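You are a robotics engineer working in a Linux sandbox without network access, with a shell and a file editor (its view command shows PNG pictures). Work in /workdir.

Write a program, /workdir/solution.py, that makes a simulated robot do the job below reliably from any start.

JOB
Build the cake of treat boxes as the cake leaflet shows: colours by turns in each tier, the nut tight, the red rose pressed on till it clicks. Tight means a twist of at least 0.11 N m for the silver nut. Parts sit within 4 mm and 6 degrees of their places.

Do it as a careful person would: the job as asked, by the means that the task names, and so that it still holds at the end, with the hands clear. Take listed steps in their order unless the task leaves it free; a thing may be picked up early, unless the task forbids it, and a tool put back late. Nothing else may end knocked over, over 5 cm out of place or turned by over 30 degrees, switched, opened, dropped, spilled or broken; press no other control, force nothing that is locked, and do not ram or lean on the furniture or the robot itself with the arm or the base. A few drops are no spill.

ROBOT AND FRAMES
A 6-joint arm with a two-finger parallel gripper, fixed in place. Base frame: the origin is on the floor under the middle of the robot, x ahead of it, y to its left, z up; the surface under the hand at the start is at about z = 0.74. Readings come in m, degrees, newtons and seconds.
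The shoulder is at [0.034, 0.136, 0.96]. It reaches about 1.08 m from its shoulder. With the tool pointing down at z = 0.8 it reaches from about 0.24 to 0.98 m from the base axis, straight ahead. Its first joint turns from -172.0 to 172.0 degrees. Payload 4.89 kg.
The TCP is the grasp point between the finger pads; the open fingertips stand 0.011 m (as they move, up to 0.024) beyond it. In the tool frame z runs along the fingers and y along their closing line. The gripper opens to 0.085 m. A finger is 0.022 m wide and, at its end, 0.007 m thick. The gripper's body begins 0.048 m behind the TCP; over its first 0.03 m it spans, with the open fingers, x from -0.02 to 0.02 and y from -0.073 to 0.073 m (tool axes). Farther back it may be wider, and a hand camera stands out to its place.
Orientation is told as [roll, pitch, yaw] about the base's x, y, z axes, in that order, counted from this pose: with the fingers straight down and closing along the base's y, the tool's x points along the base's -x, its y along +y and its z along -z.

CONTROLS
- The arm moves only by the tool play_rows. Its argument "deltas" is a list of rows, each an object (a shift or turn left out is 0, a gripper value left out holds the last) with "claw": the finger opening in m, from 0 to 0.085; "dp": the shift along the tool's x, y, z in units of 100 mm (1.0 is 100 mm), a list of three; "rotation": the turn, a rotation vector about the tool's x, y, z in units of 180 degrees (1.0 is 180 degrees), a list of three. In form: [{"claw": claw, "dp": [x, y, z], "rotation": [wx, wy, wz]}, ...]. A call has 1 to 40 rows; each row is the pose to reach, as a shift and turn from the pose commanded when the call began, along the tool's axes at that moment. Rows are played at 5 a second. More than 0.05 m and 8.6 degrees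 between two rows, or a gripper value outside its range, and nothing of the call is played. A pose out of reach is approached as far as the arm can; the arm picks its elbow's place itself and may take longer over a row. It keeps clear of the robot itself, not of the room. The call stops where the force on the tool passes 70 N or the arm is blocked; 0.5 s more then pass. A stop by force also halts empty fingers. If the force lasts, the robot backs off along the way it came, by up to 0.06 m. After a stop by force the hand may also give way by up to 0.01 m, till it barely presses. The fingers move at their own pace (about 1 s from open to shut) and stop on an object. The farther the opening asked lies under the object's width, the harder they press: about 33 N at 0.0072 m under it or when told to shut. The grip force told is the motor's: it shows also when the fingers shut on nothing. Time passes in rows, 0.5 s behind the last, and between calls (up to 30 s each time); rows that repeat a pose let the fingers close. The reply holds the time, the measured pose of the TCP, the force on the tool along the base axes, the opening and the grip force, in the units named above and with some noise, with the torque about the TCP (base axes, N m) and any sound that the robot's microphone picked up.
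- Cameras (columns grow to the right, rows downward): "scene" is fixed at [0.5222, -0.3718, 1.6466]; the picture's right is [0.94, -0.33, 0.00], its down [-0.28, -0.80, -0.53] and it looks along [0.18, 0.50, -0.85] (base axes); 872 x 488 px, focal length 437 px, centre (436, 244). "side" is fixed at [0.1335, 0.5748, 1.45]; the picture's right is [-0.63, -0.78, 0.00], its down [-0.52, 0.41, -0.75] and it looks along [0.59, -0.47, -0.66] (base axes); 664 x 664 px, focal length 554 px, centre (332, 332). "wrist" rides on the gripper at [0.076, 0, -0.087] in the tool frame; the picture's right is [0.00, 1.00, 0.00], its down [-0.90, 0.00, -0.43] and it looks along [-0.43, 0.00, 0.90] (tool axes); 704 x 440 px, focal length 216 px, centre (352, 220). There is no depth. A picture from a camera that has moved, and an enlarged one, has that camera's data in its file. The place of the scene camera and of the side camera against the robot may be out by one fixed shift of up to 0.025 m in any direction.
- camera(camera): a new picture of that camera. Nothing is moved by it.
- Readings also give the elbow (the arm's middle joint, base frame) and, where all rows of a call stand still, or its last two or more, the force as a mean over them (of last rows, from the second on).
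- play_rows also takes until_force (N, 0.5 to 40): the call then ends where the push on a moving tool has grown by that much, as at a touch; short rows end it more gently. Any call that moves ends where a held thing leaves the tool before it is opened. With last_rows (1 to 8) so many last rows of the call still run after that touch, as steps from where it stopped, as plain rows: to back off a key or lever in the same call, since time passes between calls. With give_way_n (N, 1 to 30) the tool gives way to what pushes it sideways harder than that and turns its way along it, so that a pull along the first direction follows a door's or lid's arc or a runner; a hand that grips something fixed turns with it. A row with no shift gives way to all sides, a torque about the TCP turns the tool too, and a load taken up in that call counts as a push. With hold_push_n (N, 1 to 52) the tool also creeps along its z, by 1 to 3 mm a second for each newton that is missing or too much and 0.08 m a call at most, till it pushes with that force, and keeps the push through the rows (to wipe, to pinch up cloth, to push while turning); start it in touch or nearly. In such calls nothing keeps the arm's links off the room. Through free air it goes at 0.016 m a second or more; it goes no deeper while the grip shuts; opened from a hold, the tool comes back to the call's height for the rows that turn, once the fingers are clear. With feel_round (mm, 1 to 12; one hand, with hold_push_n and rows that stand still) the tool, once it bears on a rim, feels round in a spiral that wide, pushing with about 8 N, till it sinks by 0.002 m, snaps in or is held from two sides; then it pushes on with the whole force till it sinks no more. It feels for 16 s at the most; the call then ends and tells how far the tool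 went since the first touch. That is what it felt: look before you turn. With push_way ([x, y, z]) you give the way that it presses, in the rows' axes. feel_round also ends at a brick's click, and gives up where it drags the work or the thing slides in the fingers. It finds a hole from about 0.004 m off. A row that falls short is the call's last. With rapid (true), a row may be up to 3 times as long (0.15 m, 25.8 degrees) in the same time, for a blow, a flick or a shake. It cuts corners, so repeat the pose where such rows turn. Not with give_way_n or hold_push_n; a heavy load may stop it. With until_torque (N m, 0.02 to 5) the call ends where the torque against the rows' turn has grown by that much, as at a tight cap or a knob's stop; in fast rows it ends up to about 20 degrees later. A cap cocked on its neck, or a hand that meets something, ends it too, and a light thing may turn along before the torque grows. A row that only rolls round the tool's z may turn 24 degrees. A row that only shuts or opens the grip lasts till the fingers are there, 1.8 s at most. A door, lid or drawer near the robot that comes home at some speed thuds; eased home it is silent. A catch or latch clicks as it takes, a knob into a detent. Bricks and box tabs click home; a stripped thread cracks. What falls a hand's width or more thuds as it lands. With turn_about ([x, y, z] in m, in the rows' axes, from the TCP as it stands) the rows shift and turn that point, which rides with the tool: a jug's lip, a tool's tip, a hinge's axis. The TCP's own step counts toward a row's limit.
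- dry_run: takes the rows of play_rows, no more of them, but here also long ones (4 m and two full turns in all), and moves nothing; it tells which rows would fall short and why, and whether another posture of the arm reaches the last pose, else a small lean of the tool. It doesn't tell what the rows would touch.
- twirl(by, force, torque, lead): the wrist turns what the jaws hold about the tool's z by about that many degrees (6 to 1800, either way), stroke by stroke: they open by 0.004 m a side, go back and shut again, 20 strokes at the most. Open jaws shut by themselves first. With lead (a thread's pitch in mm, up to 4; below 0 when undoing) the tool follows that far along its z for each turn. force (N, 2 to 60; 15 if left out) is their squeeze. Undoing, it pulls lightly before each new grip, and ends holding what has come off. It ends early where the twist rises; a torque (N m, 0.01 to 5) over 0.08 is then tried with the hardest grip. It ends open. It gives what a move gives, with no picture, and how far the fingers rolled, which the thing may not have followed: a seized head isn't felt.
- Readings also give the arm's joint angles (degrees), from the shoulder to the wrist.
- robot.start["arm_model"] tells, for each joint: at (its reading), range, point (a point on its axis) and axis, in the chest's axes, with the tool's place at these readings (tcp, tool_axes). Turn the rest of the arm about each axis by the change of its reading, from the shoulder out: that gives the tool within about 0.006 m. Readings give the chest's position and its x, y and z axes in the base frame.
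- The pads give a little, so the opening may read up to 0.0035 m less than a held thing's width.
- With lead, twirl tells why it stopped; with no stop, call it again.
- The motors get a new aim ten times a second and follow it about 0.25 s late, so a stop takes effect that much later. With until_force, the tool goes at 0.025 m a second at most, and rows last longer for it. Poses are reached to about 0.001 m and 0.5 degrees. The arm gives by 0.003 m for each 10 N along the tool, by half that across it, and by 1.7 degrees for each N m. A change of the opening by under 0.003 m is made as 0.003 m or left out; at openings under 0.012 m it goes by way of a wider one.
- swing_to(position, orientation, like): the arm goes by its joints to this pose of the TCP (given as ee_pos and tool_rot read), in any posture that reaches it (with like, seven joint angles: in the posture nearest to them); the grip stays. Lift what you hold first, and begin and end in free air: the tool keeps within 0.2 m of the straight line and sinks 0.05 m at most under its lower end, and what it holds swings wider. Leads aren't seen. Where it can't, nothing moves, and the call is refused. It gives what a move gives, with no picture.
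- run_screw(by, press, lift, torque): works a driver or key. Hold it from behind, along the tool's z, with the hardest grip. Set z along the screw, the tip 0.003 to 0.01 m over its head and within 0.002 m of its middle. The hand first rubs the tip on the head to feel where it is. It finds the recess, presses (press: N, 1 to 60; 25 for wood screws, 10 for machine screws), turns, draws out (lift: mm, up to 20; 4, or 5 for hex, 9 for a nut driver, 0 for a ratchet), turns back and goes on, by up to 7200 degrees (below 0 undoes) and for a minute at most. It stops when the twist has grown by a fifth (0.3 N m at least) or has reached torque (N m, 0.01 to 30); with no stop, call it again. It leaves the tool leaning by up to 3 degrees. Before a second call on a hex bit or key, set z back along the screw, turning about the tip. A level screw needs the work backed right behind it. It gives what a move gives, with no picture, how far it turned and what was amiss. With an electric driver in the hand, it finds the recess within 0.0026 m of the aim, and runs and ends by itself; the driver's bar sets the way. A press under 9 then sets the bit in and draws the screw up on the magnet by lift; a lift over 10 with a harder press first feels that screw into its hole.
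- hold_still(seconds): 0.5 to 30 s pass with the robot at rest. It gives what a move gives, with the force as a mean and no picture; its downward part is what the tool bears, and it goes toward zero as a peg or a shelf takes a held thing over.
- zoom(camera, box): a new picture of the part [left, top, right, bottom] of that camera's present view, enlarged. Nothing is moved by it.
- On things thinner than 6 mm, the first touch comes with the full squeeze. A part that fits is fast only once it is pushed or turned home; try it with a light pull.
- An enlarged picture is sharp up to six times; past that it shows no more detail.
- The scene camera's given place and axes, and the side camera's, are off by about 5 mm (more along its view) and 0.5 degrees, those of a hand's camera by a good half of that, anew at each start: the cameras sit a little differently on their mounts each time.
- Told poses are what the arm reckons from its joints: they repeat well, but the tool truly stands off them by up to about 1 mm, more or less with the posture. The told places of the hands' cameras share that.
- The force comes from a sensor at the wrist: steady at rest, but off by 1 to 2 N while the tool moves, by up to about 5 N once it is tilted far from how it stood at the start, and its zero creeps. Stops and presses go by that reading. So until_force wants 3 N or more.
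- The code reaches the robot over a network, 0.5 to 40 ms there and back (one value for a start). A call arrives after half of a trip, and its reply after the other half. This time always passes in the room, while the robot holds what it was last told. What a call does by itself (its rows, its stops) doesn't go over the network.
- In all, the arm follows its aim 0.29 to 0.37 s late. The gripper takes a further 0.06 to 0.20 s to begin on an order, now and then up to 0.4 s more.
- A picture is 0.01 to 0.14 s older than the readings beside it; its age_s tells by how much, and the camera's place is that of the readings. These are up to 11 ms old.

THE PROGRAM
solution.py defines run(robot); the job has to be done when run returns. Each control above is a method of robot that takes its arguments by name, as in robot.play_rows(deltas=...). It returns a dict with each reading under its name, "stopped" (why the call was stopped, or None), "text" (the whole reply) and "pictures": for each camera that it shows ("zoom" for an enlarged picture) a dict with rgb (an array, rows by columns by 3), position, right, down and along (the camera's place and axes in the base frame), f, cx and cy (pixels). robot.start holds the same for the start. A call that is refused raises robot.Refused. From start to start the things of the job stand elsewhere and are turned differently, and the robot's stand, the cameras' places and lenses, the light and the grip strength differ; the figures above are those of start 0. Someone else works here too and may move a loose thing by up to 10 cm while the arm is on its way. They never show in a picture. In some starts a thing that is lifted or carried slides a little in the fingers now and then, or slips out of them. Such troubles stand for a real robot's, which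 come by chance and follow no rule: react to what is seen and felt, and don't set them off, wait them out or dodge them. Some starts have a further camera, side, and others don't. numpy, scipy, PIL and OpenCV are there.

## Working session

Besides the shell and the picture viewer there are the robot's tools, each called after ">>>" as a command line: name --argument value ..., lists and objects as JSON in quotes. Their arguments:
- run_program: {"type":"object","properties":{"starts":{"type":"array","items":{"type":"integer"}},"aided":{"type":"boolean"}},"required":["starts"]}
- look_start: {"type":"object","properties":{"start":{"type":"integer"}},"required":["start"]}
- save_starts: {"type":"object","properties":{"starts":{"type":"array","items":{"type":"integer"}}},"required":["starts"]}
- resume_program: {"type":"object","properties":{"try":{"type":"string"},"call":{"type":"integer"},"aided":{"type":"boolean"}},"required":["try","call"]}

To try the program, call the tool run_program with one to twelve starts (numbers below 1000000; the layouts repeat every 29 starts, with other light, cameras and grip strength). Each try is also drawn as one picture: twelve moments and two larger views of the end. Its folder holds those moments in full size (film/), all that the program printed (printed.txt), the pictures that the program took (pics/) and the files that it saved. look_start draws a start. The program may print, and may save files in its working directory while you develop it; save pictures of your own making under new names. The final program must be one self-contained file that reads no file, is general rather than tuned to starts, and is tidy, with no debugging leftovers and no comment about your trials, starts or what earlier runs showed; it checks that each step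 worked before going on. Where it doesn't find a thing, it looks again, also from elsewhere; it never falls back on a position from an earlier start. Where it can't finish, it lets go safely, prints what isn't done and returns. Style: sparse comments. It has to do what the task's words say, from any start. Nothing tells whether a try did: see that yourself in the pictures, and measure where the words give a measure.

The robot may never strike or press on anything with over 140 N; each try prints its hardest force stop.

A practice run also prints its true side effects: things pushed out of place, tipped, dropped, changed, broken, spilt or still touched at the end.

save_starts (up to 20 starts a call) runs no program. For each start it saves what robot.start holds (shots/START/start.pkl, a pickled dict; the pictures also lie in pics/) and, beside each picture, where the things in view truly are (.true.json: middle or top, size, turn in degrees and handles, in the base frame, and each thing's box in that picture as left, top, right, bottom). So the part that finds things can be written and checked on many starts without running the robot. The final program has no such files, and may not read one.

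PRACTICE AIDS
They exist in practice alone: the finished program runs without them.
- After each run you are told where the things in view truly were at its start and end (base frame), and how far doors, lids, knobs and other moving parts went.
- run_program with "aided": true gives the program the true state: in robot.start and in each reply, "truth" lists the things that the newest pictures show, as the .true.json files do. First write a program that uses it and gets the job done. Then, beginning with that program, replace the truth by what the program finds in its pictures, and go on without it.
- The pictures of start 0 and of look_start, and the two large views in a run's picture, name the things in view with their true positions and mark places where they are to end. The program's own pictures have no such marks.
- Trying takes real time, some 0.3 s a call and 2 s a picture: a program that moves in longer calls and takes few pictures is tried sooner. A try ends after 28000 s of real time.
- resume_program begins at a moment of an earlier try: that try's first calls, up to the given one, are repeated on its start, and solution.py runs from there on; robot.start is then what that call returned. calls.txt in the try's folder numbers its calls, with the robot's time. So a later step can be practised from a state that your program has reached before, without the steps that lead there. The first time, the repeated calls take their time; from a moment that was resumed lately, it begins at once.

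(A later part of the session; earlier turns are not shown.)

```bash
cd /workdir && cat dev/p1_geom.py dev/p2_vis.py
```

```text
"""Builds the two-tier cake of treat boxes that the leaflet shows.

Parts are found and measured by fitting their edges to pictures of the hand camera.
Poses are 4 x 4 matrices in the base frame; lengths are in m, angles in radians.
"""
import collections
import contextlib
import copy
import functools
import itertools

import cv2
import numpy as np
from numpy.linalg import inv, norm
from scipy.spatial.transform import Rotation

MM = 0.001
DEG = np.pi / 180
X, Y, Z = np.eye(3)


# ---------------------------------------------------------------- poses

def rot(vector):
    return Rotation.from_rotvec(vector).as_matrix()


def rotvec(matrix):
    return Rotation.from_matrix(matrix).as_rotvec()


def frame(p=(0, 0, 0), R=np.eye(3)):
    T = np.eye(4)
    T[:3, :3], T[:3, 3] = R, p
    return T


def apply(T, points):
    return points @ T[:3, :3].T + T[:3, 3]


def shifted(T, by):
    return frame(T[:3, 3] + by, T[:3, :3])


def wrap(angle):
    return (angle + np.pi) % (2 * np.pi) - np.pi


def flat(angle):
    return np.array([np.cos(angle), np.sin(angle), 0.0])


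def swing(axis):
    """The smallest turn that takes the vertical to this axis, as a rotation vector."""
    across = np.array([-axis[1], axis[0], 0.0])
    if norm(across) < 1e-9:
        return np.pi * X * (axis[2] < 0)
    return across * np.arctan2(norm(across), axis[2]) / norm(across)


def tilt(T):
    return norm(swing(T[:3, 2]))


def yaw(T):
    level = rot(-swing(T[:3, 2])) @ T[:3, :3]
    return np.arctan2(level[1, 0], level[0, 0])


def apart(A, B):
    return norm(A[:2, 3] - B[:2, 3])


# ---------------------------------------------------------------- shapes

class Prism:
    """A convex prism along z, with sample points on the edges that show in a picture."""

    def __init__(self, outline, low, high, top=0.0, bottom=0.0, sides=0.0, rings=(), creases=True, hollow=None):
        self.hollow = hollow  # the radius and the floor's height of a dish
        side = np.roll(outline, -1, 0) - outline
        length = norm(side, axis=1)
        along = np.c_[side / length[:, None], np.zeros(len(side))]
        count = len(outline)
        self.normals = np.vstack([np.cross(along, Z), -Z, Z])
        self.offsets = np.r_[(self.normals[:count, :2] * outline).sum(1), -low, high]
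        self.corners = np.vstack([np.c_[outline, np.full(count, z)] for z in (low, high)])
        ends = np.r_[0, np.cumsum(length)]
        step = np.clip(ends[-1] / 70, 1.6 * MM, 4.5 * MM)
        rows = []  # point, tangent, the two faces, sharp, weight
        for s in np.arange(step / 2, ends[-1], step):
            k = np.searchsorted(ends, s) - 1
            at = outline[k] + along[k, :2] * (s - ends[k])
            rows += [[*at, low, *along[k], k, count, creases, bottom],
                     [*at, high, *along[k], k, count + 1, creases, top]]
        for k, z in itertools.product(range(count), np.arange(low + step / 2, high, step)):
            rows.append([*outline[k], z, *Z, k, (k - 1) % count, along[k] @ along[k - 1] < 0.9, sides])
        for radius, upper in rings:
            for a in np.linspace(0, 2 * np.pi, int(np.clip(radius / MM * 1.5, 24, 120)), endpoint=False):
                rows.append([*(radius * flat(a) + Z * (high if upper else low)), *flat(a + np.pi / 2),
                             count + upper, count + upper, 1, 1.0])
        self.samples = np.array([row for row in rows if row[9] > 0], float).reshape(-1, 10)

    def edges(self, eye):
        s = self.samples
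        height = self.normals @ eye - self.offsets
        a, b = height[s[:, 6].astype(int)], height[s[:, 7].astype(int)]
        return s[np.where(s[:, 8] > 0, np.maximum(a, b) > 0.07 * norm(eye), a * b < 0)]

    def hides(self, points, eye):
        start = points @ self.normals.T - self.offsets + 0.5 * MM
        rate = (eye - points) @ self.normals.T
        cross = -start / np.where(np.abs(rate) < 1e-12, 1e-12, rate)
        return np.where(rate < 0, cross, 0).max(1).clip(0) < np.where(rate >= 0, cross, 1).min(1).clip(None, 1)

    def distance(self, points):
        gap = (points @ self.normals.T - self.offsets).max(1)
        if self.hollow:
            radius, floor = self.hollow
            gap = np.maximum(gap, np.minimum(radius - norm(points[:, :2], axis=1), points[:, 2] - floor))
        return gap


def drum(radius, low, high, **drawn):
    angles = np.linspace(0, 2 * np.pi, 96 if radius > 0.03 else 40, endpoint=False)
    return Prism(radius * 1.0005 * np.c_[np.cos(angles), np.sin(angles)], low, high, **drawn)


def block(x, y, z):
    return Prism(np.array([[x[0], y[0]], [x[1], y[0]], [x[1], y[1]], [x[0], y[1]]]), *z)


class Kind:
    """A kind of part. Its origin is on its underside, below the place where it is gripped."""

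    def __init__(self, name, solids, patches, width=0.0, grip=0.0, ledge=0.0, trim=(), count=1, orbit=None):
        self.name, self.solids, self.trim, self.count = name, solids, list(trim), count
        self.width, self.grip = width, grip  # the width gripped and the fingertips' height
        self.ledge = ledge  # the fingers stay above this height
        self.orbit = orbit  # a box's origin is this far from the cake's axis; None for round parts
        self.patches = {colour: np.array(rows, float) for colour, rows in patches.items()}  # point, normal
        self.corners = np.vstack([solid.corners for solid in solids])
        self.surface = np.vstack([self.corners] + [solid.samples[:, :3] for solid in solids])[::2]
        self.height = self.corners[:, 2].max()
        self.middle = (self.corners.min(0) + self.corners.max(0)) / 2
        self.radius = norm(self.corners - self.middle, axis=1).max()
        self.over = frame(self.height * Z, rot(np.pi * X))  # turns the part upside down

    def edges(self, eye):
        """Points, tangents and weights of the edges seen from eye, in the part's frame."""
        found = []
        for piece in self.solids + self.trim:
            s = piece.edges(eye)
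            for other in self.solids:
                if other is not piece and len(s):
                    s = s[~other.hides(s[:, :3], eye)]
            found.append(s)
        s = np.vstack(found)
        return s[:, :3], s[:, 3:6], s[:, 9]

    def hides(self, points, eye):
        return np.any([solid.hides(points, eye) for solid in self.solids], 0)

    def colours(self, pose, eye):
        """For each colour, the points that should show it to this eye when the part is at this pose."""
        eye, seen = apply(inv(pose), eye), {}
        for colour, rows in self.patches.items():
            facing = ((eye - rows[:, :3]) * rows[:, 3:]).sum(1) > 0.35 * norm(eye)
            mirrors_mat = (colour == "steel") & (rows[:, 3:] @ pose[2, :3] < 0.45)
            points = rows[facing & ~mirrors_mat, :3]
            points = points[~self.hides(points, eye)]
            if len(points):
                seen[colour] = apply(pose, points)
        return seen

    def distance(self, points):
        return np.min([solid.distance(points) for solid in self.solids], 0)


def face_patch(radius, z, up=1, count=8):
    return [[*(radius * flat(a) + z * Z), *(up * Z)] for a in np.arange(count) * 2 * np.pi / count]


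def wall_patch(radius, *heights):
    return [[*(radius * flat(a) + z * Z), *flat(a)] for a in np.arange(12) * np.pi / 6 for z in heights]


def wedge(name, colour, bloom, slices, outer, high, orbit, handle):
    half = np.pi / slices

    def outline(inset):
        gap, radius, tip = 0.45 * MM + inset, outer - inset, 9.75 * MM + inset
        reach = half - np.arcsin(gap / radius)
        nose = tip * np.tan(half) - gap / np.cos(half)
        arc = [radius * flat(a)[:2] for a in np.linspace(-reach, reach, 15)]
        return np.array([[tip, -nose], *arc, [tip, nose]]) - [orbit, 0]

    body = Prism(outline(0.35 * MM), 0, high - 0.2 * MM, bottom=0.4, sides=0.4)
    lid = Prism(outline(0), high - 5 * MM, high, top=1.0)
    ribbon = Prism(outline(0.1 * MM), 0.3 * high, 0.3 * high + 6 * MM, top=0.3, bottom=0.3)
    ribbon.samples[:, 7] = ribbon.samples[:, 6]
    grid = np.array([[x, y, high - 2.5 * MM] for x in np.arange(-orbit, outer - orbit, outer / 14)
                     for y in np.arange(-5, 6) * outer / 14])
    grid = grid[(grid @ lid.normals[:-2].T - lid.offsets[:-2]).max(1) < -3 * MM]
    skin = [[x, y, high, *Z] for x, y, _ in grid if np.hypot(x, y) > handle + 3 * MM]
    skin += [[x, y, 0, *-Z] for x, y, _ in grid[::2]]
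    for *at, _, face, _, _, _ in lid.samples[::4, [0, 1, 2, 6, 7, 8, 9]]:
        skin += [[*at, z * high, *lid.normals[int(face)]] for z in (0.15, 0.75)]
    marks = face_patch(0.4 * handle, high + 15 * MM, count=5) + wall_patch(handle, high + 7 * MM)
    return Kind(name, [body, lid, drum(handle, high, high + 15 * MM)], {colour: skin, bloom: marks},
                2 * handle, high + 2 * MM, high, [ribbon], slices // 2, orbit)


FLOOR, RIM, ROD_TOP, SMALL_FLOOR = 26 * MM, 32 * MM, 144 * MM, 3 * MM

STAND = Kind("large plate", [drum(88.05 * MM, 22.5 * MM, RIM, top=1.0, bottom=0.3, rings=[(83.95 * MM, True)],
                                  hollow=(83.95 * MM, FLOOR)),
                             drum(3 * MM, FLOOR, ROD_TOP, sides=2.0), drum(60 * MM, 0, 22.5 * MM)],
             {"white": face_patch(70 * MM, RIM, count=16) + face_patch(40 * MM, RIM)})
OUTLINE = Kind("large plate", [drum(88.2 * MM, 22.5 * MM, RIM, top=1.0, bottom=1.0, creases=False)], {})
COLUMN = Kind("column", [drum(9 * MM, 0, 43 * MM, top=1.0, bottom=0.5, sides=0.7,
                              rings=[(3.5 * MM, True), (3.5 * MM, False)])],
              {"white": face_patch(6.2 * MM, 43 * MM) + face_patch(6.2 * MM, 0, -1)
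               + wall_patch(9 * MM, 6 * MM, 16 * MM, 27 * MM, 37 * MM)}, 18 * MM, 27 * MM)
PLATE = Kind("small plate", [drum(56 * MM, 0, 9 * MM, top=1.0, bottom=0.3, rings=[(53.5 * MM, True)],
                                  hollow=(53.5 * MM, SMALL_FLOOR)),
                             drum(9 * MM, 9 * MM, 50 * MM, top=0.7, sides=0.3, rings=[(3.5 * MM, True)])],
             {"white": face_patch(42 * MM, 9 * MM, count=12) + face_patch(42 * MM, 0, -1, 12)
              + face_patch(6.2 * MM, 50 * MM)}, 18 * MM, 30 * MM, 9 * MM)
COLLAR = Kind("collar", [drum(7.2 * MM, 0, 2.4 * MM, bottom=1.0, sides=1.0)], {})
NUT = Kind("silver nut", [drum(11.8 * MM, 2.4 * MM, 12 * MM, top=1.0, bottom=0.4, sides=0.3, rings=[(3.4 * MM, True)]),
                          drum(7.2 * MM, 0, 2.4 * MM, bottom=0.7, sides=0.5, rings=[(3.4 * MM, False)])],
           {"steel": face_patch(7.5 * MM, 12 * MM) + face_patch(9.5 * MM, 2.4 * MM, -1)
            + wall_patch(11.8 * MM, 5 * MM, 9.5 * MM)}, 23.6 * MM, 2 * MM)
ROSE = Kind("red rose", [drum(14 * MM, 0, 11 * MM, top=1.0, bottom=1.0, sides=1.0),
                         drum(14.2 * MM, 11 * MM, 28 * MM, top=0.15, sides=0.15)],
            {"red": face_patch(5 * MM, 28 * MM) + face_patch(10 * MM, 28 * MM)
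             + wall_patch(14.2 * MM, 15 * MM, 21 * MM),
             "leaf": wall_patch(14 * MM, 3 * MM, 6 * MM) + face_patch(9 * MM, 0, -1)}, 30.4 * MM, 3 * MM)
PINK = wedge("large pink box", "pink", "red", 8, 82.3 * MM, 40 * MM, 68 * MM, 9 * MM)
BLUE = wedge("large blue box", "blue", "ivory", 8, 82.3 * MM, 40 * MM, 68 * MM, 9 * MM)
GREEN = wedge("small green box", "green", "coral", 6, 51.8 * MM, 30 * MM, 39 * MM, 8 * MM)
CREAM = wedge("small cream box", "cream", "navy", 6, 51.8 * MM, 30 * MM, 39 * MM, 8 * MM)

# Ranges of log(red / green) and log(blue / green), counted from the mat's colour.
COLOURS = {"mat": (-0.08, 0.05, -0.05, 0.07), "green": (-0.08, 0.09, -0.07, 0.05), "blue": (0.05, 0.22, 0.25, 0.55),
           "pink": (0.28, 0.75, 0.12, 0.28), "cream": (0.18, 0.33, -0.08, 0.06), "white": (0.1, 0.3, 0.02, 0.17),
           "ivory": (0.15, 0.45, -0.2, 0.17), "steel": (0.09, 0.4, -0.06, 0.18), "red": (0.8, 3.0, 0.0, 0.7),
           "coral": (0.5, 1.5, 0.05, 0.5), "navy": (-0.05, 0.45, 0.33, 1.5), "leaf": (-0.8, 0.0, -0.35, 0.02)}


class Thing:
    def __init__(self, kind, pose, score=1.0):
        self.kind, self.pose, self.score = kind, pose, score

    @property
    def middle(self):
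        return apply(self.pose, self.kind.middle)

    @property
    def corners(self):
        return apply(self.pose, self.kind.corners)

    def distance(self, points):
        return self.kind.distance(apply(inv(self.pose), points))


# ---------------------------------------------------------------- seeing

MOUNT = frame([76.3 * MM, 0.15 * MM, -86.8 * MM], rot(90 * DEG * Z) @ rot(-25.5 * DEG * X))  # camera in the tool frame
CELL = 1 * MM  # a pixel of a plan
BINS = 8  # edge directions in a plan
DARK = 8  # added to a pixel's values before their logarithm is taken
BURNT = np.log(250 + DARK)


def fingertip(opening):
    """How far the fingertips stand beyond the TCP."""
    return np.interp(opening, [0, 0.018, 0.03, 0.05, 0.07, 0.085], [0.024, 0.0243, 0.0235, 0.0212, 0.0163, 0.0111])


def hand_boxes(opening):
    """The fingers and the palm as ranges of x, y and z in the tool frame."""
    tip, y = fingertip(opening), opening / 2
    finger = [((-0.011, 0.011), (y, y + 0.007), (tip - 0.038, tip)),
              ((-0.011, 0.011), (y + 0.005, y + 0.014), (tip - 0.04, tip - 0.013)),
              ((-0.018, 0.018), (y, y + 0.03), (-0.08, tip - 0.04))]
    palm = ((-0.02, 0.02), (-0.07, 0.07), (-0.08, -0.045))
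    return finger + [(x, (-far, -near), z) for x, (near, far), z in finger] + [palm]


@functools.cache
def hand_points(millimetres):
    """Points on the surface of the hand and its camera at this opening."""
    body, camera = ((-0.04, 0.04), (-0.04, 0.04), (-0.29, -0.078)), ((0.04, 0.095), (-0.025, 0.025), (-0.125, -0.072))
    points = []
    for box in np.array(hand_boxes(millimetres * MM) + [body, camera]):
        step = 4 * MM if box[2, 1] > 0 else 10 * MM
        cloud = np.array(list(itertools.product(*[np.linspace(a, b, 2 + int((b - a) / step)) for a, b in box])))
        points.append(cloud[((cloud == box[:, 0]) | (cloud == box[:, 1])).any(1)])
    return np.vstack(points)


def chroma(logs):
    return logs[..., [0, 2]] - logs[..., 1:2]


def likeness(colour, logs, mat):
    """How well these pixels suit a colour, from 0 to 1, in a camera that shows the mat with this chroma."""
    low, high = np.array(COLOURS[colour], np.float32).reshape(2, 2).T + mat
    tints = chroma(logs)
    more = np.float32(-0.15 if colour == "mat" else 0.15) * (logs > BURNT)  # burnt out, a pixel suits any pale part
    off = np.maximum(np.maximum(low - tints - more[..., [0, 2]], tints - more[..., 1:2] - high), 0)
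    return np.exp(-0.5 * (off ** 2).sum(-1) / 0.035 ** 2)


def sample(image, uv):
    uv = uv.astype(np.float32)
    return cv2.remap(image, uv[..., 0], uv[..., 1], cv2.INTER_LINEAR)


class Lens:
    """What is known of the hand camera."""

    def __init__(self):
        self.mount = MOUNT  # where the pictures' data put it in the tool frame
        self.error = np.eye(4)  # how it truly stands off MOUNT
        self.mat = np.zeros(2, np.float32)  # the chroma with which it shows the mat
< truncated lines 330-351 >
...f.tool @ self.lens.error @ MOUNT

    @property
    def eye(self):
        return self.camera[:3, 3]

    def pixels(self, points):
        return points[..., :2] / np.maximum(points[..., 2:], 1e-3) * self.f + self.centre

    def project(self, points):
        return self.pixels(apply(inv(self.camera), points))

    def on_level(self, uv, z):
        rays = np.c_[(uv - self.centre) / self.f, np.ones(len(uv))] @ self.camera[:3, :3].T
        return self.eye + rays * (z - self.eye[2]) / np.minimum(rays[:, 2:], -0.05)

    def shows(self, points, others=()):
        shown = sample(self.clear, self.project(points)[None])[0] > 0.99
        for other in others:
            back = inv(other.pose)
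            shown &= ~other.kind.hides(apply(back, points), apply(back, self.eye))
        return shown

    def masked(self):
        """The same view, showing only where the mat is."""
        other = copy.copy(self)
        mat = likeness("mat", cv2.GaussianBlur(self.logs, (0, 0), 1), self.lens.mat)
        other.logs = np.dstack([4.8 - np.clip(2 * mat - 0.5, 0, 1)] * 3)
        return other

    def crossings(self, uv, normals, reach):
        """The picture's edges along these normals: offsets in pixels and strengths from 0 to 1."""
        steps = np.arange(-reach - 2, reach + 3)
        line = uv[:, None] + normals[:, None] * steps[:, None]
        tangents = (normals[:, ::-1] * [1, -1])[:, None]
        profile = sum(sample(self.logs, line + k * tangents) for k in (-1.5, 0, 1.5)) / 3
        # Halfway between the logarithm and plain brightness, so that blur shifts an edge little.
        slope = norm(profile[:, 2:] - profile[:, :-2], axis=2) * np.exp(0.7 * (profile[:, 1:-1].mean(2) - 4.8))
        before, peak, after = slope[:, :-2], slope[:, 1:-1], slope[:, 2:]
        is_peak = (peak >= before) & (peak > after) & (sample(self.clear, line[:, 2:-2]) > 0.99)
        offsets = steps[2:-2] + is_peak * 0.5 * (before - after) / np.minimum(before - 2 * peak + after, -1e-9)
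        return offsets, is_peak * peak ** 2 / (peak ** 2 + 0.07 ** 2)


def seen_edges(kind, pose, view, others=()):
    """The part's edges that a view shows, with their pixels and normals."""
    points, tangents, weights = kind.edges(apply(inv(pose), view.eye))
    if len(points):
        shown = view.shows(apply(pose, points), others)
        points, tangents, weights = points[shown], tangents[shown], weights[shown]
    uv = view.project(apply(pose, points))
    run = view.project(apply(pose, points + 1e-4 * tangents)) - uv
    return points, weights, uv, run[:, ::-1] * [1, -1] / (norm(run, axis=1, keepdims=True) + 1e-12)


def solve(kind, views, state, spread, reach, others=()):
    """Fits the numbers x for which state(x), a part's pose and the camera's error, lays its edges on the pictures'.

    spread is the doubt in each number beforehand, reach how far off an edge may lie.
    """
    x = np.zeros(len(spread))
    for blur in (reach, max(reach / 3, 0.5 * MM), 0.4 * MM):
        pose, error = state(x)
        nudged = [state(x + 1e-5 * e) for e in np.eye(len(x))]
        rows = []
        for view in views:
            view.lens.error = error
            points, weights, uv, normals = seen_edges(kind, pose, view, others)
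            if len(points) < 8:
                continue
            pixel = norm(apply(pose, kind.middle) - view.eye) / view.f
            moved = np.array([view.pixels(apply(inv(view.tool @ e @ MOUNT) @ T, points)) for T, e in nudged])
            slopes = ((moved - uv) * normals).sum(2).T * pixel / 1e-5
            offsets, strengths = view.crossings(uv, normals, int(np.ceil(2.2 * blur / pixel)) + 2)
            trust = weights / max(weights.sum(), 40) / (0.06 * MM + 0.1 * pixel) ** 2
            rows.append((slopes, offsets * pixel, strengths, trust, pixel))
        change = np.zeros(len(x))
        for width in blur * 0.8 ** np.arange(6):
            lhs, rhs = np.diag(spread ** -2.0), -x / spread ** 2
            for slopes, offsets, strengths, trust, pixel in rows:
                misses = offsets - (slopes @ change)[:, None]
                near = strengths * np.exp(-0.5 * (misses / max(width, 0.8 * pixel)) ** 2)
                total = near.sum(1) + 1e-9
                weighted = slopes.T * trust * total / (total + 0.2)
                lhs, rhs = lhs + weighted @ slopes, rhs + weighted @ ((near * offsets).sum(1) / total)
            change = np.linalg.solve(lhs, rhs)
        x = x + change
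    pose, error = state(x)
    for view in views:
        view.lens.error = error
    return pose


def fit(kind, pose, views, shift=3 * MM, rise=2 * MM, lean=5 * DEG, spin=10 * DEG, reach=2 * MM, others=()):
    """The pose near this one that suits the views best."""
    middle = apply(pose, kind.middle)
    error = views[0].lens.error

    def state(x):
        return frame(middle + x[:3], rot(x[3:])) @ shifted(pose, -middle), error

    return solve(kind, views, state, np.array([shift, shift, rise, lean, lean, spin]), reach, others)


def agreement(kind, pose, views, others=()):
    """How far the views bear out the part's edges and its colours at this pose, each from 0 to 1."""
    edges, weight, colours = 0.0, 0.0, {}
    for view in views:
        points, weights, uv, normals = seen_edges(kind, pose, view, others)
        if len(points) < 8:
            continue
        pixel = norm(apply(pose, kind.middle) - view.eye) / view.f
        slack = max(0.9, (0.8 if kind is ROSE else 0.45) * MM / pixel)
        offsets, strengths = view.crossings(uv, normals, int(2 * slack) + 2)
        edges += weights @ (np.sqrt(strengths) * np.exp(-0.5 * (offsets / slack) ** 4)).max(1)
        weight += weights.sum()
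        for colour, spots in kind.colours(pose, view.eye).items():
            suits = likeness(colour, sample(view.logs, view.project(spots)[None])[0], view.lens.mat)
            colours.setdefault(colour, []).extend(suits[view.shows(spots, others)])
    means = [np.mean(values) for values in colours.values() if len(values)]
    suits = np.prod(np.add(means, 0.02)) ** (1 / len(means)) if means else 0.8 * (kind is NUT)
    return edges / max(weight, 15), suits


class Plan:
    """A view redrawn as seen from straight above, for trying many poses at once."""

    def __init__(self, view, low, high, level):
        self.view, self.low, self.level = view, np.asarray(low), level
        x, y = np.meshgrid(*[np.arange(a, b, CELL) for a, b in zip(low, high)], indexing="ij")
        uv = view.project(np.dstack([x, y, np.full_like(x, level)]))
        shrink = CELL * view.f / norm(np.r_[np.add(low, high) / 2, level] - view.eye)
        self.logs = logs = sample(cv2.GaussianBlur(view.logs, (0, 0), max(0.3, 0.45 * shrink)), uv)
        self.clear = cv2.erode((sample(view.clear, uv) > 0.99).astype(np.float32), np.ones((3, 3)), borderValue=0)
        bright = cv2.GaussianBlur(logs[..., 1], (0, 0), 1.5)
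        paler = np.clip((bright - cv2.morphologyEx(bright, cv2.MORPH_OPEN, np.ones((55, 55)))) / 0.12 - 1, 0, 1)
        self.maps = {"green": likeness("green", logs, view.lens.mat) * paler * self.clear}
        dx, dy = np.gradient(logs, axis=(0, 1))
        slopes = [norm(dx * np.cos(a) + dy * np.sin(a), axis=2) for a in np.arange(BINS) * np.pi / BINS]
        edges = []
        for k in range(BINS):
            clean = np.maximum(slopes[k] - 1.2 * slopes[k - BINS // 2], 0).astype(np.float32)
            edges.append(cv2.GaussianBlur(clean ** 2 / (clean ** 2 + 0.04 ** 2) * self.clear, (0, 0), 0.9))
        self.edges = np.array(edges)

    def colour(self, name):
        if name not in self.maps:
            self.maps[name] = likeness(name, self.logs, self.view.lens.mat) * self.clear
        return self.maps[name]

    def discount(self, things):
        """Blanks the colours that these known parts account for."""
        for thing in things:
            for name, solid in itertools.product(thing.kind.patches, thing.kind.solids):
                index = self.index(np.zeros((1, 2)), apply(thing.pose, solid.corners))[0]
                outline = cv2.convexHull(np.c_[np.divmod(index, self.clear.shape[1])[::-1]].astype(np.int32))
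                cv2.fillConvexPoly(self.colour(name), outline, 0)

    def index(self, places, points):
        """The flat pixel indices of these points when they are shifted to each of the places."""
        eye = self.view.eye
        scale = ((eye[2] - self.level) / (eye[2] - points[:, 2]) / CELL).astype(np.float32)
        rest = ((eye[:2] - self.low) / CELL + points[:, :2] * scale[:, None] + 0.5).astype(np.float32)
        places = (places - eye[:2]).astype(np.float32)
        i, j = [(places[:, k, None] * scale + rest[:, k]).astype(np.int32).clip(0, size - 1)
                for k, size in enumerate(self.clear.shape)]
        return i * self.clear.shape[1] + j

    def propose(self, kind, places, rests, most):
        """The likeliest poses of a part with its middle over one of the places, lying as one of rests does."""
        level = (apply(rests[0], kind.middle)[2] + apply(rests[0], kind.corners)[:, 2].max()) / 2
        for name, size in zip(kind.colours(rests[0], 100 * Z), (1, int(2 * kind.radius / CELL))):
            near = cv2.dilate(cv2.blur(self.colour(name), (7, 7)), np.ones((size + 12, size + 12)))
            places = places[near.ravel()[self.index(places, level * Z[None])[:, 0]] > 0.3]
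        if not len(places):
            return []
        rests = [shifted(rest, -apply(rest, kind.middle) * [1, 1, 0]) for rest in rests]
        scores = np.zeros((len(rests), len(places)), np.float32)
        for score, rest in zip(scores, rests):
            suits = [self.colour(name).ravel()[self.index(places, spots)].mean(1) + 0.02
                     for name, spots in kind.colours(rest, 100 * Z).items()]
            suits = np.prod(suits, 0) ** (1 / max(len(suits), 1)) * np.ones(len(places))
            hopeful = suits > 0.35
            points, tangents, weights = kind.edges(apply(inv(rest), 100 * Z))
            run = tangents @ rest[:3, :3].T
            bins = np.round((np.arctan2(run[:, 1], run[:, 0]) + np.pi / 2) / np.pi * BINS).astype(int) % BINS
            found = self.edges.ravel()[self.index(places[hopeful], apply(rest, points)) + bins * self.clear.size]
            score[hopeful] = suits[hopeful] * (found @ weights) / weights.sum()
        proposals = []
        while len(proposals) < most and scores.max() > 0.12:
            k, n = np.unravel_index(scores.argmax(), scores.shape)
            proposals.append(Thing(kind, shifted(rests[k], [*places[n], 0]), scores[k, n]))
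            scores[:, norm(places - places[n], axis=1) < 0.012 + 0.3 * kind.radius] = 0
        return proposals


def grid(low, high, step=2 * MM):
    return np.dstack(np.meshgrid(*[np.arange(a, b, step) for a, b in zip(low, high)])).reshape(-1, 2)


def resting(kind, level, tipped, step=None):
    """The poses of a part that is tipped so and rests on this level, at every turn about the vertical."""
    step = step or (7.5 * DEG if kind.orbit or tipped[2, 2] ** 2 < 0.99 else 2 * np.pi)
    at = (level - (kind.corners @ tipped[2]).min()) * Z
    return [frame(at, rot(a * Z) @ tipped) for a in np.arange(0, 2 * np.pi - step / 2, step)]


def usual_rests(kind, level):
    """A part's poses standing and lying, in groups."""
    if kind.orbit:
        sides = [rot(swing(-normal)).T for normal in (*kind.solids[0].normals[[0, -4]], X)]
    else:
        sides = [rot(90 * DEG * Y)] * (kind in (COLUMN, ROSE))
    return [resting(kind, level, tipped) for tipped in [np.eye(3), *sides]]


def odd_rests(kind, level):
    """A part's poses at every tilt, in groups."""
    groups = []
    for lean in np.arange(0, 91 if kind in (COLUMN, NUT) else 181, 22.5 if kind.orbit else 15) * DEG:
        count = max(1, round(14 * np.sin(lean))) if kind.orbit else 1
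        groups += [resting(kind, level, rot(lean * flat(2 * np.pi * k / count)))[::2] for k in range(count)]
    return groups


def overlap(thing, others):
    """Whether the part would fill room that one of the others takes up."""
    inner = [0.4 * solid.corners.mean(0) + 0.6 * solid.corners[::5] for solid in thing.kind.solids]
    inner = apply(thing.pose, np.vstack(inner))
    return any(other.distance(inner).min() < 0 for other in others if apart(other.pose, thing.pose) < 0.16)


def exposure(thing, views, others):
    """The share of the part that the others leave uncovered in the view that shows it best."""
    points = apply(thing.pose, thing.kind.surface[::4])
    return max(view.shows(points, others).mean() for view in views)


def surest_first(things):
    return sorted(things, key=lambda thing: -thing.score)


def search(kind, plans, places, groups, known, most, views=None, guesses=()):
    """The parts of this kind that the plans show over these places, the surest first."""
    views = views or [plan.view for plan in plans]
    proposals = [thing for plan in plans for rests in groups for thing in plan.propose(kind, places, rests, most)]
    proposals = (thing.pose for thing in surest_first(proposals) if not overlap(thing, known))
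    candidates = []
    for pose in [*guesses, *itertools.islice(proposals, 60)]:
        others = [other for other in known if apart(other.pose, pose) < 0.2]
        for lean, rise, reach in ((0.01, 0.3, 1.5), (12, 5, 4), (12, 5, 2)):
            pose = fit(kind, pose, views, rise=rise * MM, lean=lean * DEG, reach=reach * MM, others=others)
            thing = Thing(kind, pose, np.prod(agreement(kind, pose, views, others)) - 0.2 * lean * DEG)
            thing.score *= min(1, exposure(thing, views, others) / 0.6)
            candidates.append(thing)
            if thing.score > 0.9:
                break
    found = []
    for thing in surest_first(candidates):
        if not overlap(thing, known + found):
            found.append(thing)
    return found


def collar_side(pose, views):
    """The nut's pose, turned over if the views show its collar on the other side."""
    other = fit(NUT, pose @ NUT.over @ frame(-COLLAR.height * Z), views, 1 * MM, 1 * MM, 2 * DEG, reach=1 * MM)
    upturned, upright = sorted((pose, other), key=lambda T: T[2, 2])
    above, below = [agreement(COLLAR, T, views)[0] for T in (upturned, upright)]
    note("collar %.2f %.2f" % (above, below))
    return upturned if above > max(below, 0.38) else upright


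def calibrate(pose, views, rise):
    """Finds the camera's error on its mount, and the large plate's pose, from views of the plate from several sides."""
    spread = np.array([5 * MM, 5 * MM, rise] + [5 * MM] * 3 + [0.3 * DEG] * 3)
    for kind, seen, reach in ((OUTLINE, [view.masked() for view in views], 8 * MM), (STAND, views, 1 * MM)):
        camera = views[0].lens.error @ MOUNT
        pose = solve(kind, seen, lambda x: (shifted(pose, x[:3]), camera @ frame(x[3:6], rot(x[6:])) @ inv(MOUNT)),
                     spread, reach)
    return pose
```

```bash
cd /workdir && sed -n 58,92p dev/p2_vis.py; cat dev/p3_arm.py dev/p4_bench.py
```

```text
    """What is known of the hand camera."""

    def __init__(self):
        self.mount = MOUNT  # where the pictures' data put it in the tool frame
        self.error = np.eye(4)  # how it truly stands off MOUNT
        self.mat = np.zeros(2, np.float32)  # the chroma with which it shows the mat


class View:
    """A picture of the hand camera."""

    def __init__(self, picture, opening, lens):
        self.lens, self.f = lens, picture["f"]
        self.centre = np.array([picture["cx"], picture["cy"]]) - 0.5
        axes = np.array([picture["right"], picture["down"], picture["along"]]).T
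        self.tool = frame(picture["position"], rot(rotvec(axes))) @ inv(lens.mount)
        self.logs = np.log(cv2.GaussianBlur(np.asarray(picture["rgb"], np.float32), (0, 0), 0.8) + DARK)
        self.clear = np.zeros(self.logs.shape[:2], np.float32)
        self.clear[4:-4, 4:-4] = 1
        for box in hand_boxes(opening):
            corners = apply(self.tool, np.array(list(itertools.product(*box))))
            hull = cv2.convexHull(self.project(corners).clip(-9999, 9999).astype(np.int32))
            cv2.fillConvexPoly(self.clear, hull, 0)
            cv2.polylines(self.clear, [hull], True, 0, 1 + int(self.f / 60))

    @property
    def camera(self):
        return self.tool @ self.lens.error @ MOUNT

    @property
    def eye(self):
        return self.camera[:3, 3]

    def pixels(self, points):
        return points[..., :2] / np.maximum(points[..., 2:], 1e-3) * self.f + self.centre


# ---------------------------------------------------------------- moving

DOWN = np.diag([-1.0, 1.0, -1.0])


def hand(heading=0.0, lean=0.0):
    """The tool's axes with the camera looking toward heading and the fingers leaning that way."""
    return rot(heading * Z) @ rot(-lean * Y) @ DOWN


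def heading_of(T):
    return yaw(frame(R=T[:3, :3] @ DOWN))


class Trouble(Exception):
    """A step did not go as planned."""


class Arm:
    def __init__(self, robot):
        self.robot, self.lens = robot, Lens()
        self.biases = [np.zeros(6)]  # the hand camera's account of the tool's pose less the readings'
        self.read(robot.start)
        model = robot.start["arm_model"]
        joints = np.array(model["point"]) + robot.start["chest position"]
        across = np.array(model["axis"][1])
        links = np.diff(joints[[1, 3, 4]], axis=0)
        self.base = np.r_[joints[0, :2], joints[1, 2]]
        self.span = norm(links - np.outer(links @ across, across), axis=1).sum()
        self.offset = (joints[5] - self.base) @ across
        self.wrist = norm(np.cross(joints[6] - joints[5], self.pose[:3, 2]))
        self.length = (self.pose[:3, 3] - joints[5]) @ self.pose[:3, 2]

    def read(self, reply):
        turned = Rotation.from_euler("xyz", reply["tool_rot"], degrees=True)
        self.told = frame(reply["ee_pos"], turned.as_matrix() @ DOWN)
        bias = np.median(self.biases[-15:], 0)
        self.pose = frame(self.told[:3, 3] + bias[:3], rot(bias[3:]) @ self.told[:3, :3])
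        self.opening = reply["width"]
        self.twist = reply["moment"][2]
        self.heard = str(reply.get("heard", ""))
        return reply.get("stopped")

    def bearing(self, T):
        """The first joint's angle at this pose of the tool."""
        to = T[:3, 3] - self.length * T[:3, 2] - self.base
        return np.arctan2(to[1], to[0]) - np.arcsin(np.clip(self.offset / max(norm(to[:2]), 1e-6), -1, 1))

    def reaches(self, T, spare=0.012, roll=158 * DEG):
        """Whether the arm gets there elbow up, within the wrist's range and with the wrist well above the table."""
        across = flat(self.bearing(T) + np.pi / 2)
        axis = np.cross(across, T[:3, 2])
        if norm(axis) < 0.35:
            return False
        axis /= norm(axis)
        joint = T[:3, 3] - self.length * T[:3, 2] + self.wrist * axis
        to = joint - self.base
        within = 0.22 < norm(to - (to @ across) * across) < self.span - spare
        return within and axis @ T[:3, 0] >= np.cos(roll) and joint[2] > 0.87

    def angles(self, T):
        """The tool's lean as a rotation vector, and its heading within the wrist's range."""
        bearing = self.bearing(T)
        return swing(-T[:3, 2]), bearing + wrap(heading_of(T) - bearing)

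    def path(self, goals, step, start=None):
        poses = [self.pose if start is None else start]
        for goal in goals:
            start = poses[-1]
            (lean0, heading0), (lean1, heading1) = self.angles(start), self.angles(goal)
            tipping, turning = norm(lean1 - lean0), abs(heading1 - heading0)
            turn = np.hypot(tipping, turning) + 0.5 * min(tipping, turning)
            count = int(np.ceil(max(norm(goal[:3, 3] - start[:3, 3]) / step, turn / (7.5 * DEG), 1)))
            for t in np.arange(1, count + 1) / count:
                R = rot(lean0 + t * (lean1 - lean0)) @ hand(heading0 + t * (heading1 - heading0))
                poses.append(frame(start[:3, 3] + t * (goal[:3, 3] - start[:3, 3]), R))
        return poses[1:]

    def play(self, poses, claw=None, **options):
        """Plays the poses in as many calls as they need; tells why the arm stopped, if it did."""
        while poses:
            rows = []
            for relative in inv(self.pose) @ np.array(poses[:40]):
                turn = rotvec(relative[:3, :3]) / np.pi
                if norm(turn) > 0.94:
                    break
                rows.append({"dp": (relative[:3, 3] * 10).tolist(), "rotation": turn.tolist()})
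            if claw is not None:
                rows[0]["claw"] = float(claw)
            stopped = self.read(self.robot.play_rows(deltas=rows, **options))
            if stopped:
                return stopped
            poses, claw = poses[len(rows):], None

    def go(self, *goals, claw=None, step=0.04):
        """Moves through free air by way of the goals."""
        stopped = self.play(self.path(goals + goals[-1:], step), claw)
        if stopped:
            raise Trouble(f"the arm was stopped: {stopped}")

    def feel(self, *goals, step=4 * MM, force=4):
        """Moves slowly by way of the goals; tells whether it got there without touching anything."""
        return not self.play(self.path(goals, step), until_force=force)

    def grip(self, opening):
        self.read(self.robot.play_rows(deltas=[{"claw": float(opening)}]))

    def look(self, points=None, margin=6 * MM):
        """A picture of the hand camera, enlarged to frame these points if there are any."""
        if points is None:
            picture = self.robot.camera(camera="wrist")["pictures"]["wrist"]
        else:
            whole = self.robot.start["pictures"]["wrist"]
            extent = np.array(whole["rgb"].shape[1::-1], float)
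            at = apply(inv(self.pose @ self.lens.error @ MOUNT), np.atleast_2d(points))
            scale = whole["f"] / np.maximum(at[:, 2:], 0.03)
            low = ((at[:, :2] - margin) * scale + extent / 2).min(0).clip(0, extent)
            high = ((at[:, :2] + margin) * scale + extent / 2).max(0).clip(0, extent)
            half = extent / 2 * np.clip(((high - low) / extent).max(), 1 / 6, 1)
            centre = np.clip((low + high) / 2, half, extent - half)
            box = [int(v) for v in np.r_[centre - half, centre + half]]
            picture = self.robot.zoom(camera="wrist", box=box)["pictures"]["zoom"]
        view = View(picture, self.opening, self.lens)
        self.biases.append(np.r_[view.tool[:3, 3] - self.told[:3, 3], rotvec(view.tool[:3, :3] @ self.told[:3, :3].T)])
        self.pose = view.tool
        return view

    def find_mount(self, views):
        """Tells the camera's place on the tool from the readings' bias, by the latest views from several sides."""
        biases, axes = np.array(self.biases[-len(views):]), np.array([view.tool[:3, :3] for view in views])
        shift = np.linalg.lstsq(np.vstack([np.c_[R, X, Y] for R in axes]), biases[:, :3].ravel(), rcond=None)[0][:3]
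        note("mount", shift / MM)
        biases[:, :3] -= axes @ shift
        self.biases, self.pose = list(biases), self.pose @ frame(-shift)
        self.lens.mount = frame(shift) @ self.lens.mount
        for view in views:
            view.tool = view.tool @ frame(-shift)

    def vantage(self, point, distance, heading=0.0, lean=0.0, ahead=0.0):
        """A pose whose camera sees the point from this distance, that angle ahead of the tool's axis."""
        outward = flat(self.bearing(frame(point, DOWN)) + np.pi / 2)
        for extra, turn in itertools.product(np.arange(0, 50, 5) * DEG, (0, 25 * DEG, -25 * DEG)):
            R = rot(-extra * outward) @ hand(heading + turn, lean)
            T = frame(point - R @ (MOUNT[:3, 3] + distance * np.array([-np.sin(ahead), 0, np.cos(ahead)])), R)
            if self.reaches(T, 0.02):
                return T
        raise Trouble("a place to look from is out of reach")


# ---------------------------------------------------------------- the bench

MAT_HEIGHT, MAT_THICKNESS = 0.75, 10 * MM
PARTS = (PLATE, PINK, BLUE, CREAM, GREEN, ROSE, COLUMN, NUT)  # the plainest to see come first
SEATED = 2.8 * MM  # the most that a part's corner may be off its place
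UPPER_FLOOR = FLOOR + COLUMN.height + SMALL_FLOOR
NUT_SEAT = FLOOR + COLUMN.height + PLATE.height

Place = collections.namedtuple("Place", "kind height angle", defaults=[0.0])
COLUMN_PLACE, PLATE_PLACE = Place(COLUMN, FLOOR), Place(PLATE, FLOOR + COLUMN.height)
NUT_PLACE, ROSE_PLACE = Place(NUT, NUT_SEAT + 6 * MM), Place(ROSE, ROD_TOP - 7 * MM)  # where they first come to rest
LOWER_TIER = [Place((PINK, BLUE)[k % 2], FLOOR, (45 + 45 * k) * DEG) for k in range(8)]
UPPER_TIER = [Place((GREEN, CREAM)[k % 2], UPPER_FLOOR, (30 + 60 * k) * DEG) for k in range(6)]


def mat_colour(view):
    """The chroma of the largest of the greenest areas in a view."""
    tints = cv2.GaussianBlur(chroma(view.logs), (0, 0), 1)
    lit = (view.clear > 0) & (view.logs[..., 1] > np.median(view.logs[..., 1]) - 0.7)
    greenest = lit & (tints[..., 0] < np.percentile(tints[lit][:, 0], 3) + 0.07)
    count, labels, stats, _ = cv2.connectedComponentsWithStats(cv2.erode(greenest.astype(np.uint8), np.ones((3, 3))))
    return np.median(tints[labels == 1 + stats[1:, cv2.CC_STAT_AREA].argmax()], 0) if count > 1 else view.lens.mat


def mat_corners(views, stand):
    x, y = [stand[k, 3] + np.arange(-reach, reach, 2 * MM) for k, reach in enumerate((0.35, 0.55))]
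    points = np.dstack([*np.meshgrid(x, y, indexing="ij"), np.full((len(x), len(y)), stand[2, 3])])
    mat = np.zeros(points.shape[:2], bool)
    for view in views:
        uv = view.project(points)
        mat |= (likeness("mat", sample(view.logs, uv), view.lens.mat) > 0.5) & (sample(view.clear, uv) > 0.99)
    if not mat.any():
        raise Trouble("the mat is not to be seen")
    x, y = x[mat.sum(1) > 0.4 * mat.sum(1).max()], y[mat.sum(0) > 0.4 * mat.sum(0).max()]
    return np.array([x[0], y[0]]) - MM, np.array([x[-1], y[-1]]) + MM


def leaflet_foot(views, edge):
    """The line behind this point of the mat's edge where wood gives way to paper; the edge itself if none shows."""
    lines = [frame(edge + x * X, rot(turn * DEG * Z)) for x in np.arange(0.01, 0.16, 2 * MM) for turn in range(-30, 31)]
    sides = np.array([[x, y, 0] for x in (-2.5 * MM, 2.5 * MM) for y in np.arange(-0.16, 0.16, 8 * MM)])
    points, rises, seen = np.array([apply(line, sides) for line in lines]), 0.0, 1e-6
    for view in views:
        uv = view.project(points)
        before, behind = np.split(chroma(sample(view.logs, uv))[..., 1], 2, axis=1)
        shown = np.minimum(*np.split(sample(view.clear, uv), 2, axis=1)) > 0.99
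        rises, seen = rises + shown * np.clip((behind - before) / 0.08, -1, 1), seen + shown
    scores = (rises / seen).mean(1)
    note("leaflet %.2f" % scores.max(), (lines[scores.argmax()][:3, 3] - edge) / MM, yaw(lines[scores.argmax()]) / DEG)
    return lines[scores.argmax()] if scores.max() > 0.5 else frame(edge)


class Bench:
    """What stands where: the mat, the cake so far and the loose parts."""

    def __init__(self, stand, views):
        low, high = mat_corners(views, stand)
        self.stand, self.low, self.high, self.level = Thing(STAND, stand), low, high, stand[2, 3]
        self.built, self.loose, self.doubtful = {}, [], []
        foot = leaflet_foot(views, np.array([high[0], stand[1, 3], self.level - MAT_THICKNESS]))
        leaflet = Kind("leaflet", [block((0, 0.3), (-0.3, 0.3), (-0.1, 0))], {})
        self.leaflet = Thing(leaflet, foot @ frame(R=rot(-60 * DEG * Y)))
        batten = Kind("batten", [block((low[0], high[0]), (-0.01, 0.01), (-0.01, 0.015))], {})
        self.battens = [Thing(batten, frame([0, y, self.level])) for y in (low[1] - 0.01, high[1] + 0.01)]

    def things(self, but=None):
        return [thing for thing in [self.stand, *self.built.values(), *self.loose] if thing is not but]

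    def on_mat(self, points, margin=0.0):
        return ((points[..., :2] > self.low + margin) & (points[..., :2] < self.high - margin)).all(-1)

    def ground(self, points, margin=0.0):
        return self.level - MAT_THICKNESS * ~self.on_mat(points, margin)

    def settled(self, thing):
        """The part's pose, raised if it would be sunk in the ground."""
        return shifted(thing.pose, max((self.ground(thing.corners, 8 * MM) - thing.corners[:, 2]).max(), 0) * Z)

    def clearance(self, points, but=None, enough=0.012):
        """How far these points stay from everything; below zero where they come too near the ground."""
        if (points[:, 2] - self.ground(points)).min() < 0.8 * MM:
            return -1.0
        gap = enough
        for thing in self.things(but) + [self.leaflet] + self.battens:
            near = points[norm(points - thing.middle, axis=1) < thing.kind.radius + gap]
            if len(near):
                gap = min(gap, thing.distance(near).min())
        return gap

    def pose(self, place, rise=0.0, out=0.0):
        """The pose of a part in its place in the cake, or that far above and outside it."""
        radius = place.kind.orbit + out if place.kind.orbit else 0.0
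        plate = self.built[PLATE_PLACE] if place in UPPER_TIER else self.stand
        at = np.r_[plate.pose[:2, 3], self.level + place.height + rise] + radius * flat(place.angle)
        return frame(at, rot(place.angle * Z))

    def misfit(self, place, pose):
        """How far the farthest corner of a part at this pose is from where it belongs."""
        goal = self.pose(place)
        if not place.kind.orbit:
            goal = goal @ frame(R=rot(yaw(pose) * Z))
        off = (apply(pose, place.kind.corners) - apply(goal, place.kind.corners)) * [1, 1, 0.7]  # heights are less sure
        return norm(off, axis=1).max()

    def stand_shift(self, views, held=()):
        """How far the views show the large plate to be from where it was; None if they don't show it there."""
        pose, others = self.stand.pose, [*self.built.values(), *held]
        stages = ((OUTLINE, [view.masked() for view in views], 6 * MM), (STAND, views, 1 * MM))
        for kind, seen, reach in stages:
            pose = fit(kind, pose, seen, shift=reach, rise=0.001 * MM, lean=1e-6, reach=reach, others=others)
        edges = np.mean([agreement(kind, pose, seen, others)[0] for kind, seen, _ in stages])
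        note("stand", (pose - self.stand.pose)[:2, 3] / MM, round(edges, 2))
        return (pose - self.stand.pose)[:3, 3] * [1, 1, 0] if edges > 0.3 else None

    def move_cake(self, by):
        for thing in [self.stand, *self.built.values()]:
            thing.pose = shifted(thing.pose, by)

    def missing(self, kind):
        return kind.count - sum(thing.kind is kind for thing in self.things())

    def strays(self):
        """The loose parts that lie on the cake."""
        centre = self.stand.pose[:2, 3]
        return [thing for thing in self.loose if norm(thing.corners[:, :2] - centre, axis=1).min() < 0.08]

    def berths(self, places, rise):
        """Those of the places where a part could rest this far above the mat, on the ground or on other things."""
        if rise <= -MAT_THICKNESS:
            places = places[~self.on_mat(places)]
        points = np.c_[places, np.full(len(places), self.level + rise + 6 * MM)]
        gap = np.full(len(places), np.inf)
        for thing in self.things() + [self.leaflet]:
            near = norm(points - thing.middle, axis=1) < thing.kind.radius + 0.02
            gap[near] = np.minimum(gap[near], thing.distance(points[near]))
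        return places[(gap > 0) & ((gap < 0.02) | (rise <= 0)) & (self.leaflet.distance(points) > 0.02 * (rise > 0))]

    def adopt(self, found, least):
        """Lists the surest of these as loose parts, as far as any are missing."""
        for thing in surest_first(found):
            if thing.score > least and self.missing(thing.kind) > 0 and not overlap(thing, self.things()):
                self.loose.append(thing)

    def take_stock(self, views, dropped=False, around=None):
        """Adds to the loose parts those that the views show: first those that rest flat, then any that have tumbled."""
        low, high = self.low - [0.11, 0.04], self.high + [0.08, 0.04]
        if around is not None:
            low, high = around - 0.11, around + 0.11
        places, plans, found = grid(low, high), [], {kind: [] for kind in PARTS}
        for view in views:
            middle = view.on_level(np.array(view.clear.shape[::-1])[None] / 2, self.level)[0, :2]
            plans.append(Plan(view, np.maximum(low - 0.04, middle - 0.22), np.minimum(high + 0.04, middle + 0.22),
                              self.level + 0.03))
        rises = (-0.005, 0.025, 0.05, 0.075, 0.1) if dropped else (-0.005,)
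        for rests, rise in [(usual_rests, 0), (usual_rests, -MAT_THICKNESS)] + [(odd_rests, rise) for rise in rises]:
            for plan in plans:
                plan.discount(self.things())
            for kind in PARTS:
                if self.missing(kind) > 0:
                    for thing in search(kind, plans, self.berths(places, rise), rests(kind, self.level + rise),
                                        self.things(), self.missing(kind) + 2):
                        nearest = thing.middle[:2].clip(self.low - 0.03, self.high + [0.05, 0])
                        thing.score -= 3 * norm(thing.middle[:2] - nearest)
                        found[kind].append(thing)
                    self.adopt(found[kind], 0.6 if around is None else 0.8)
        self.doubtful = []
        for kind in PARTS:
            self.adopt(found[kind], 0.35)
            rest = [thing for thing in found[kind] if thing.score > 0.2 and not overlap(thing, self.things())]
            self.doubtful += surest_first(rest)[:3]
```

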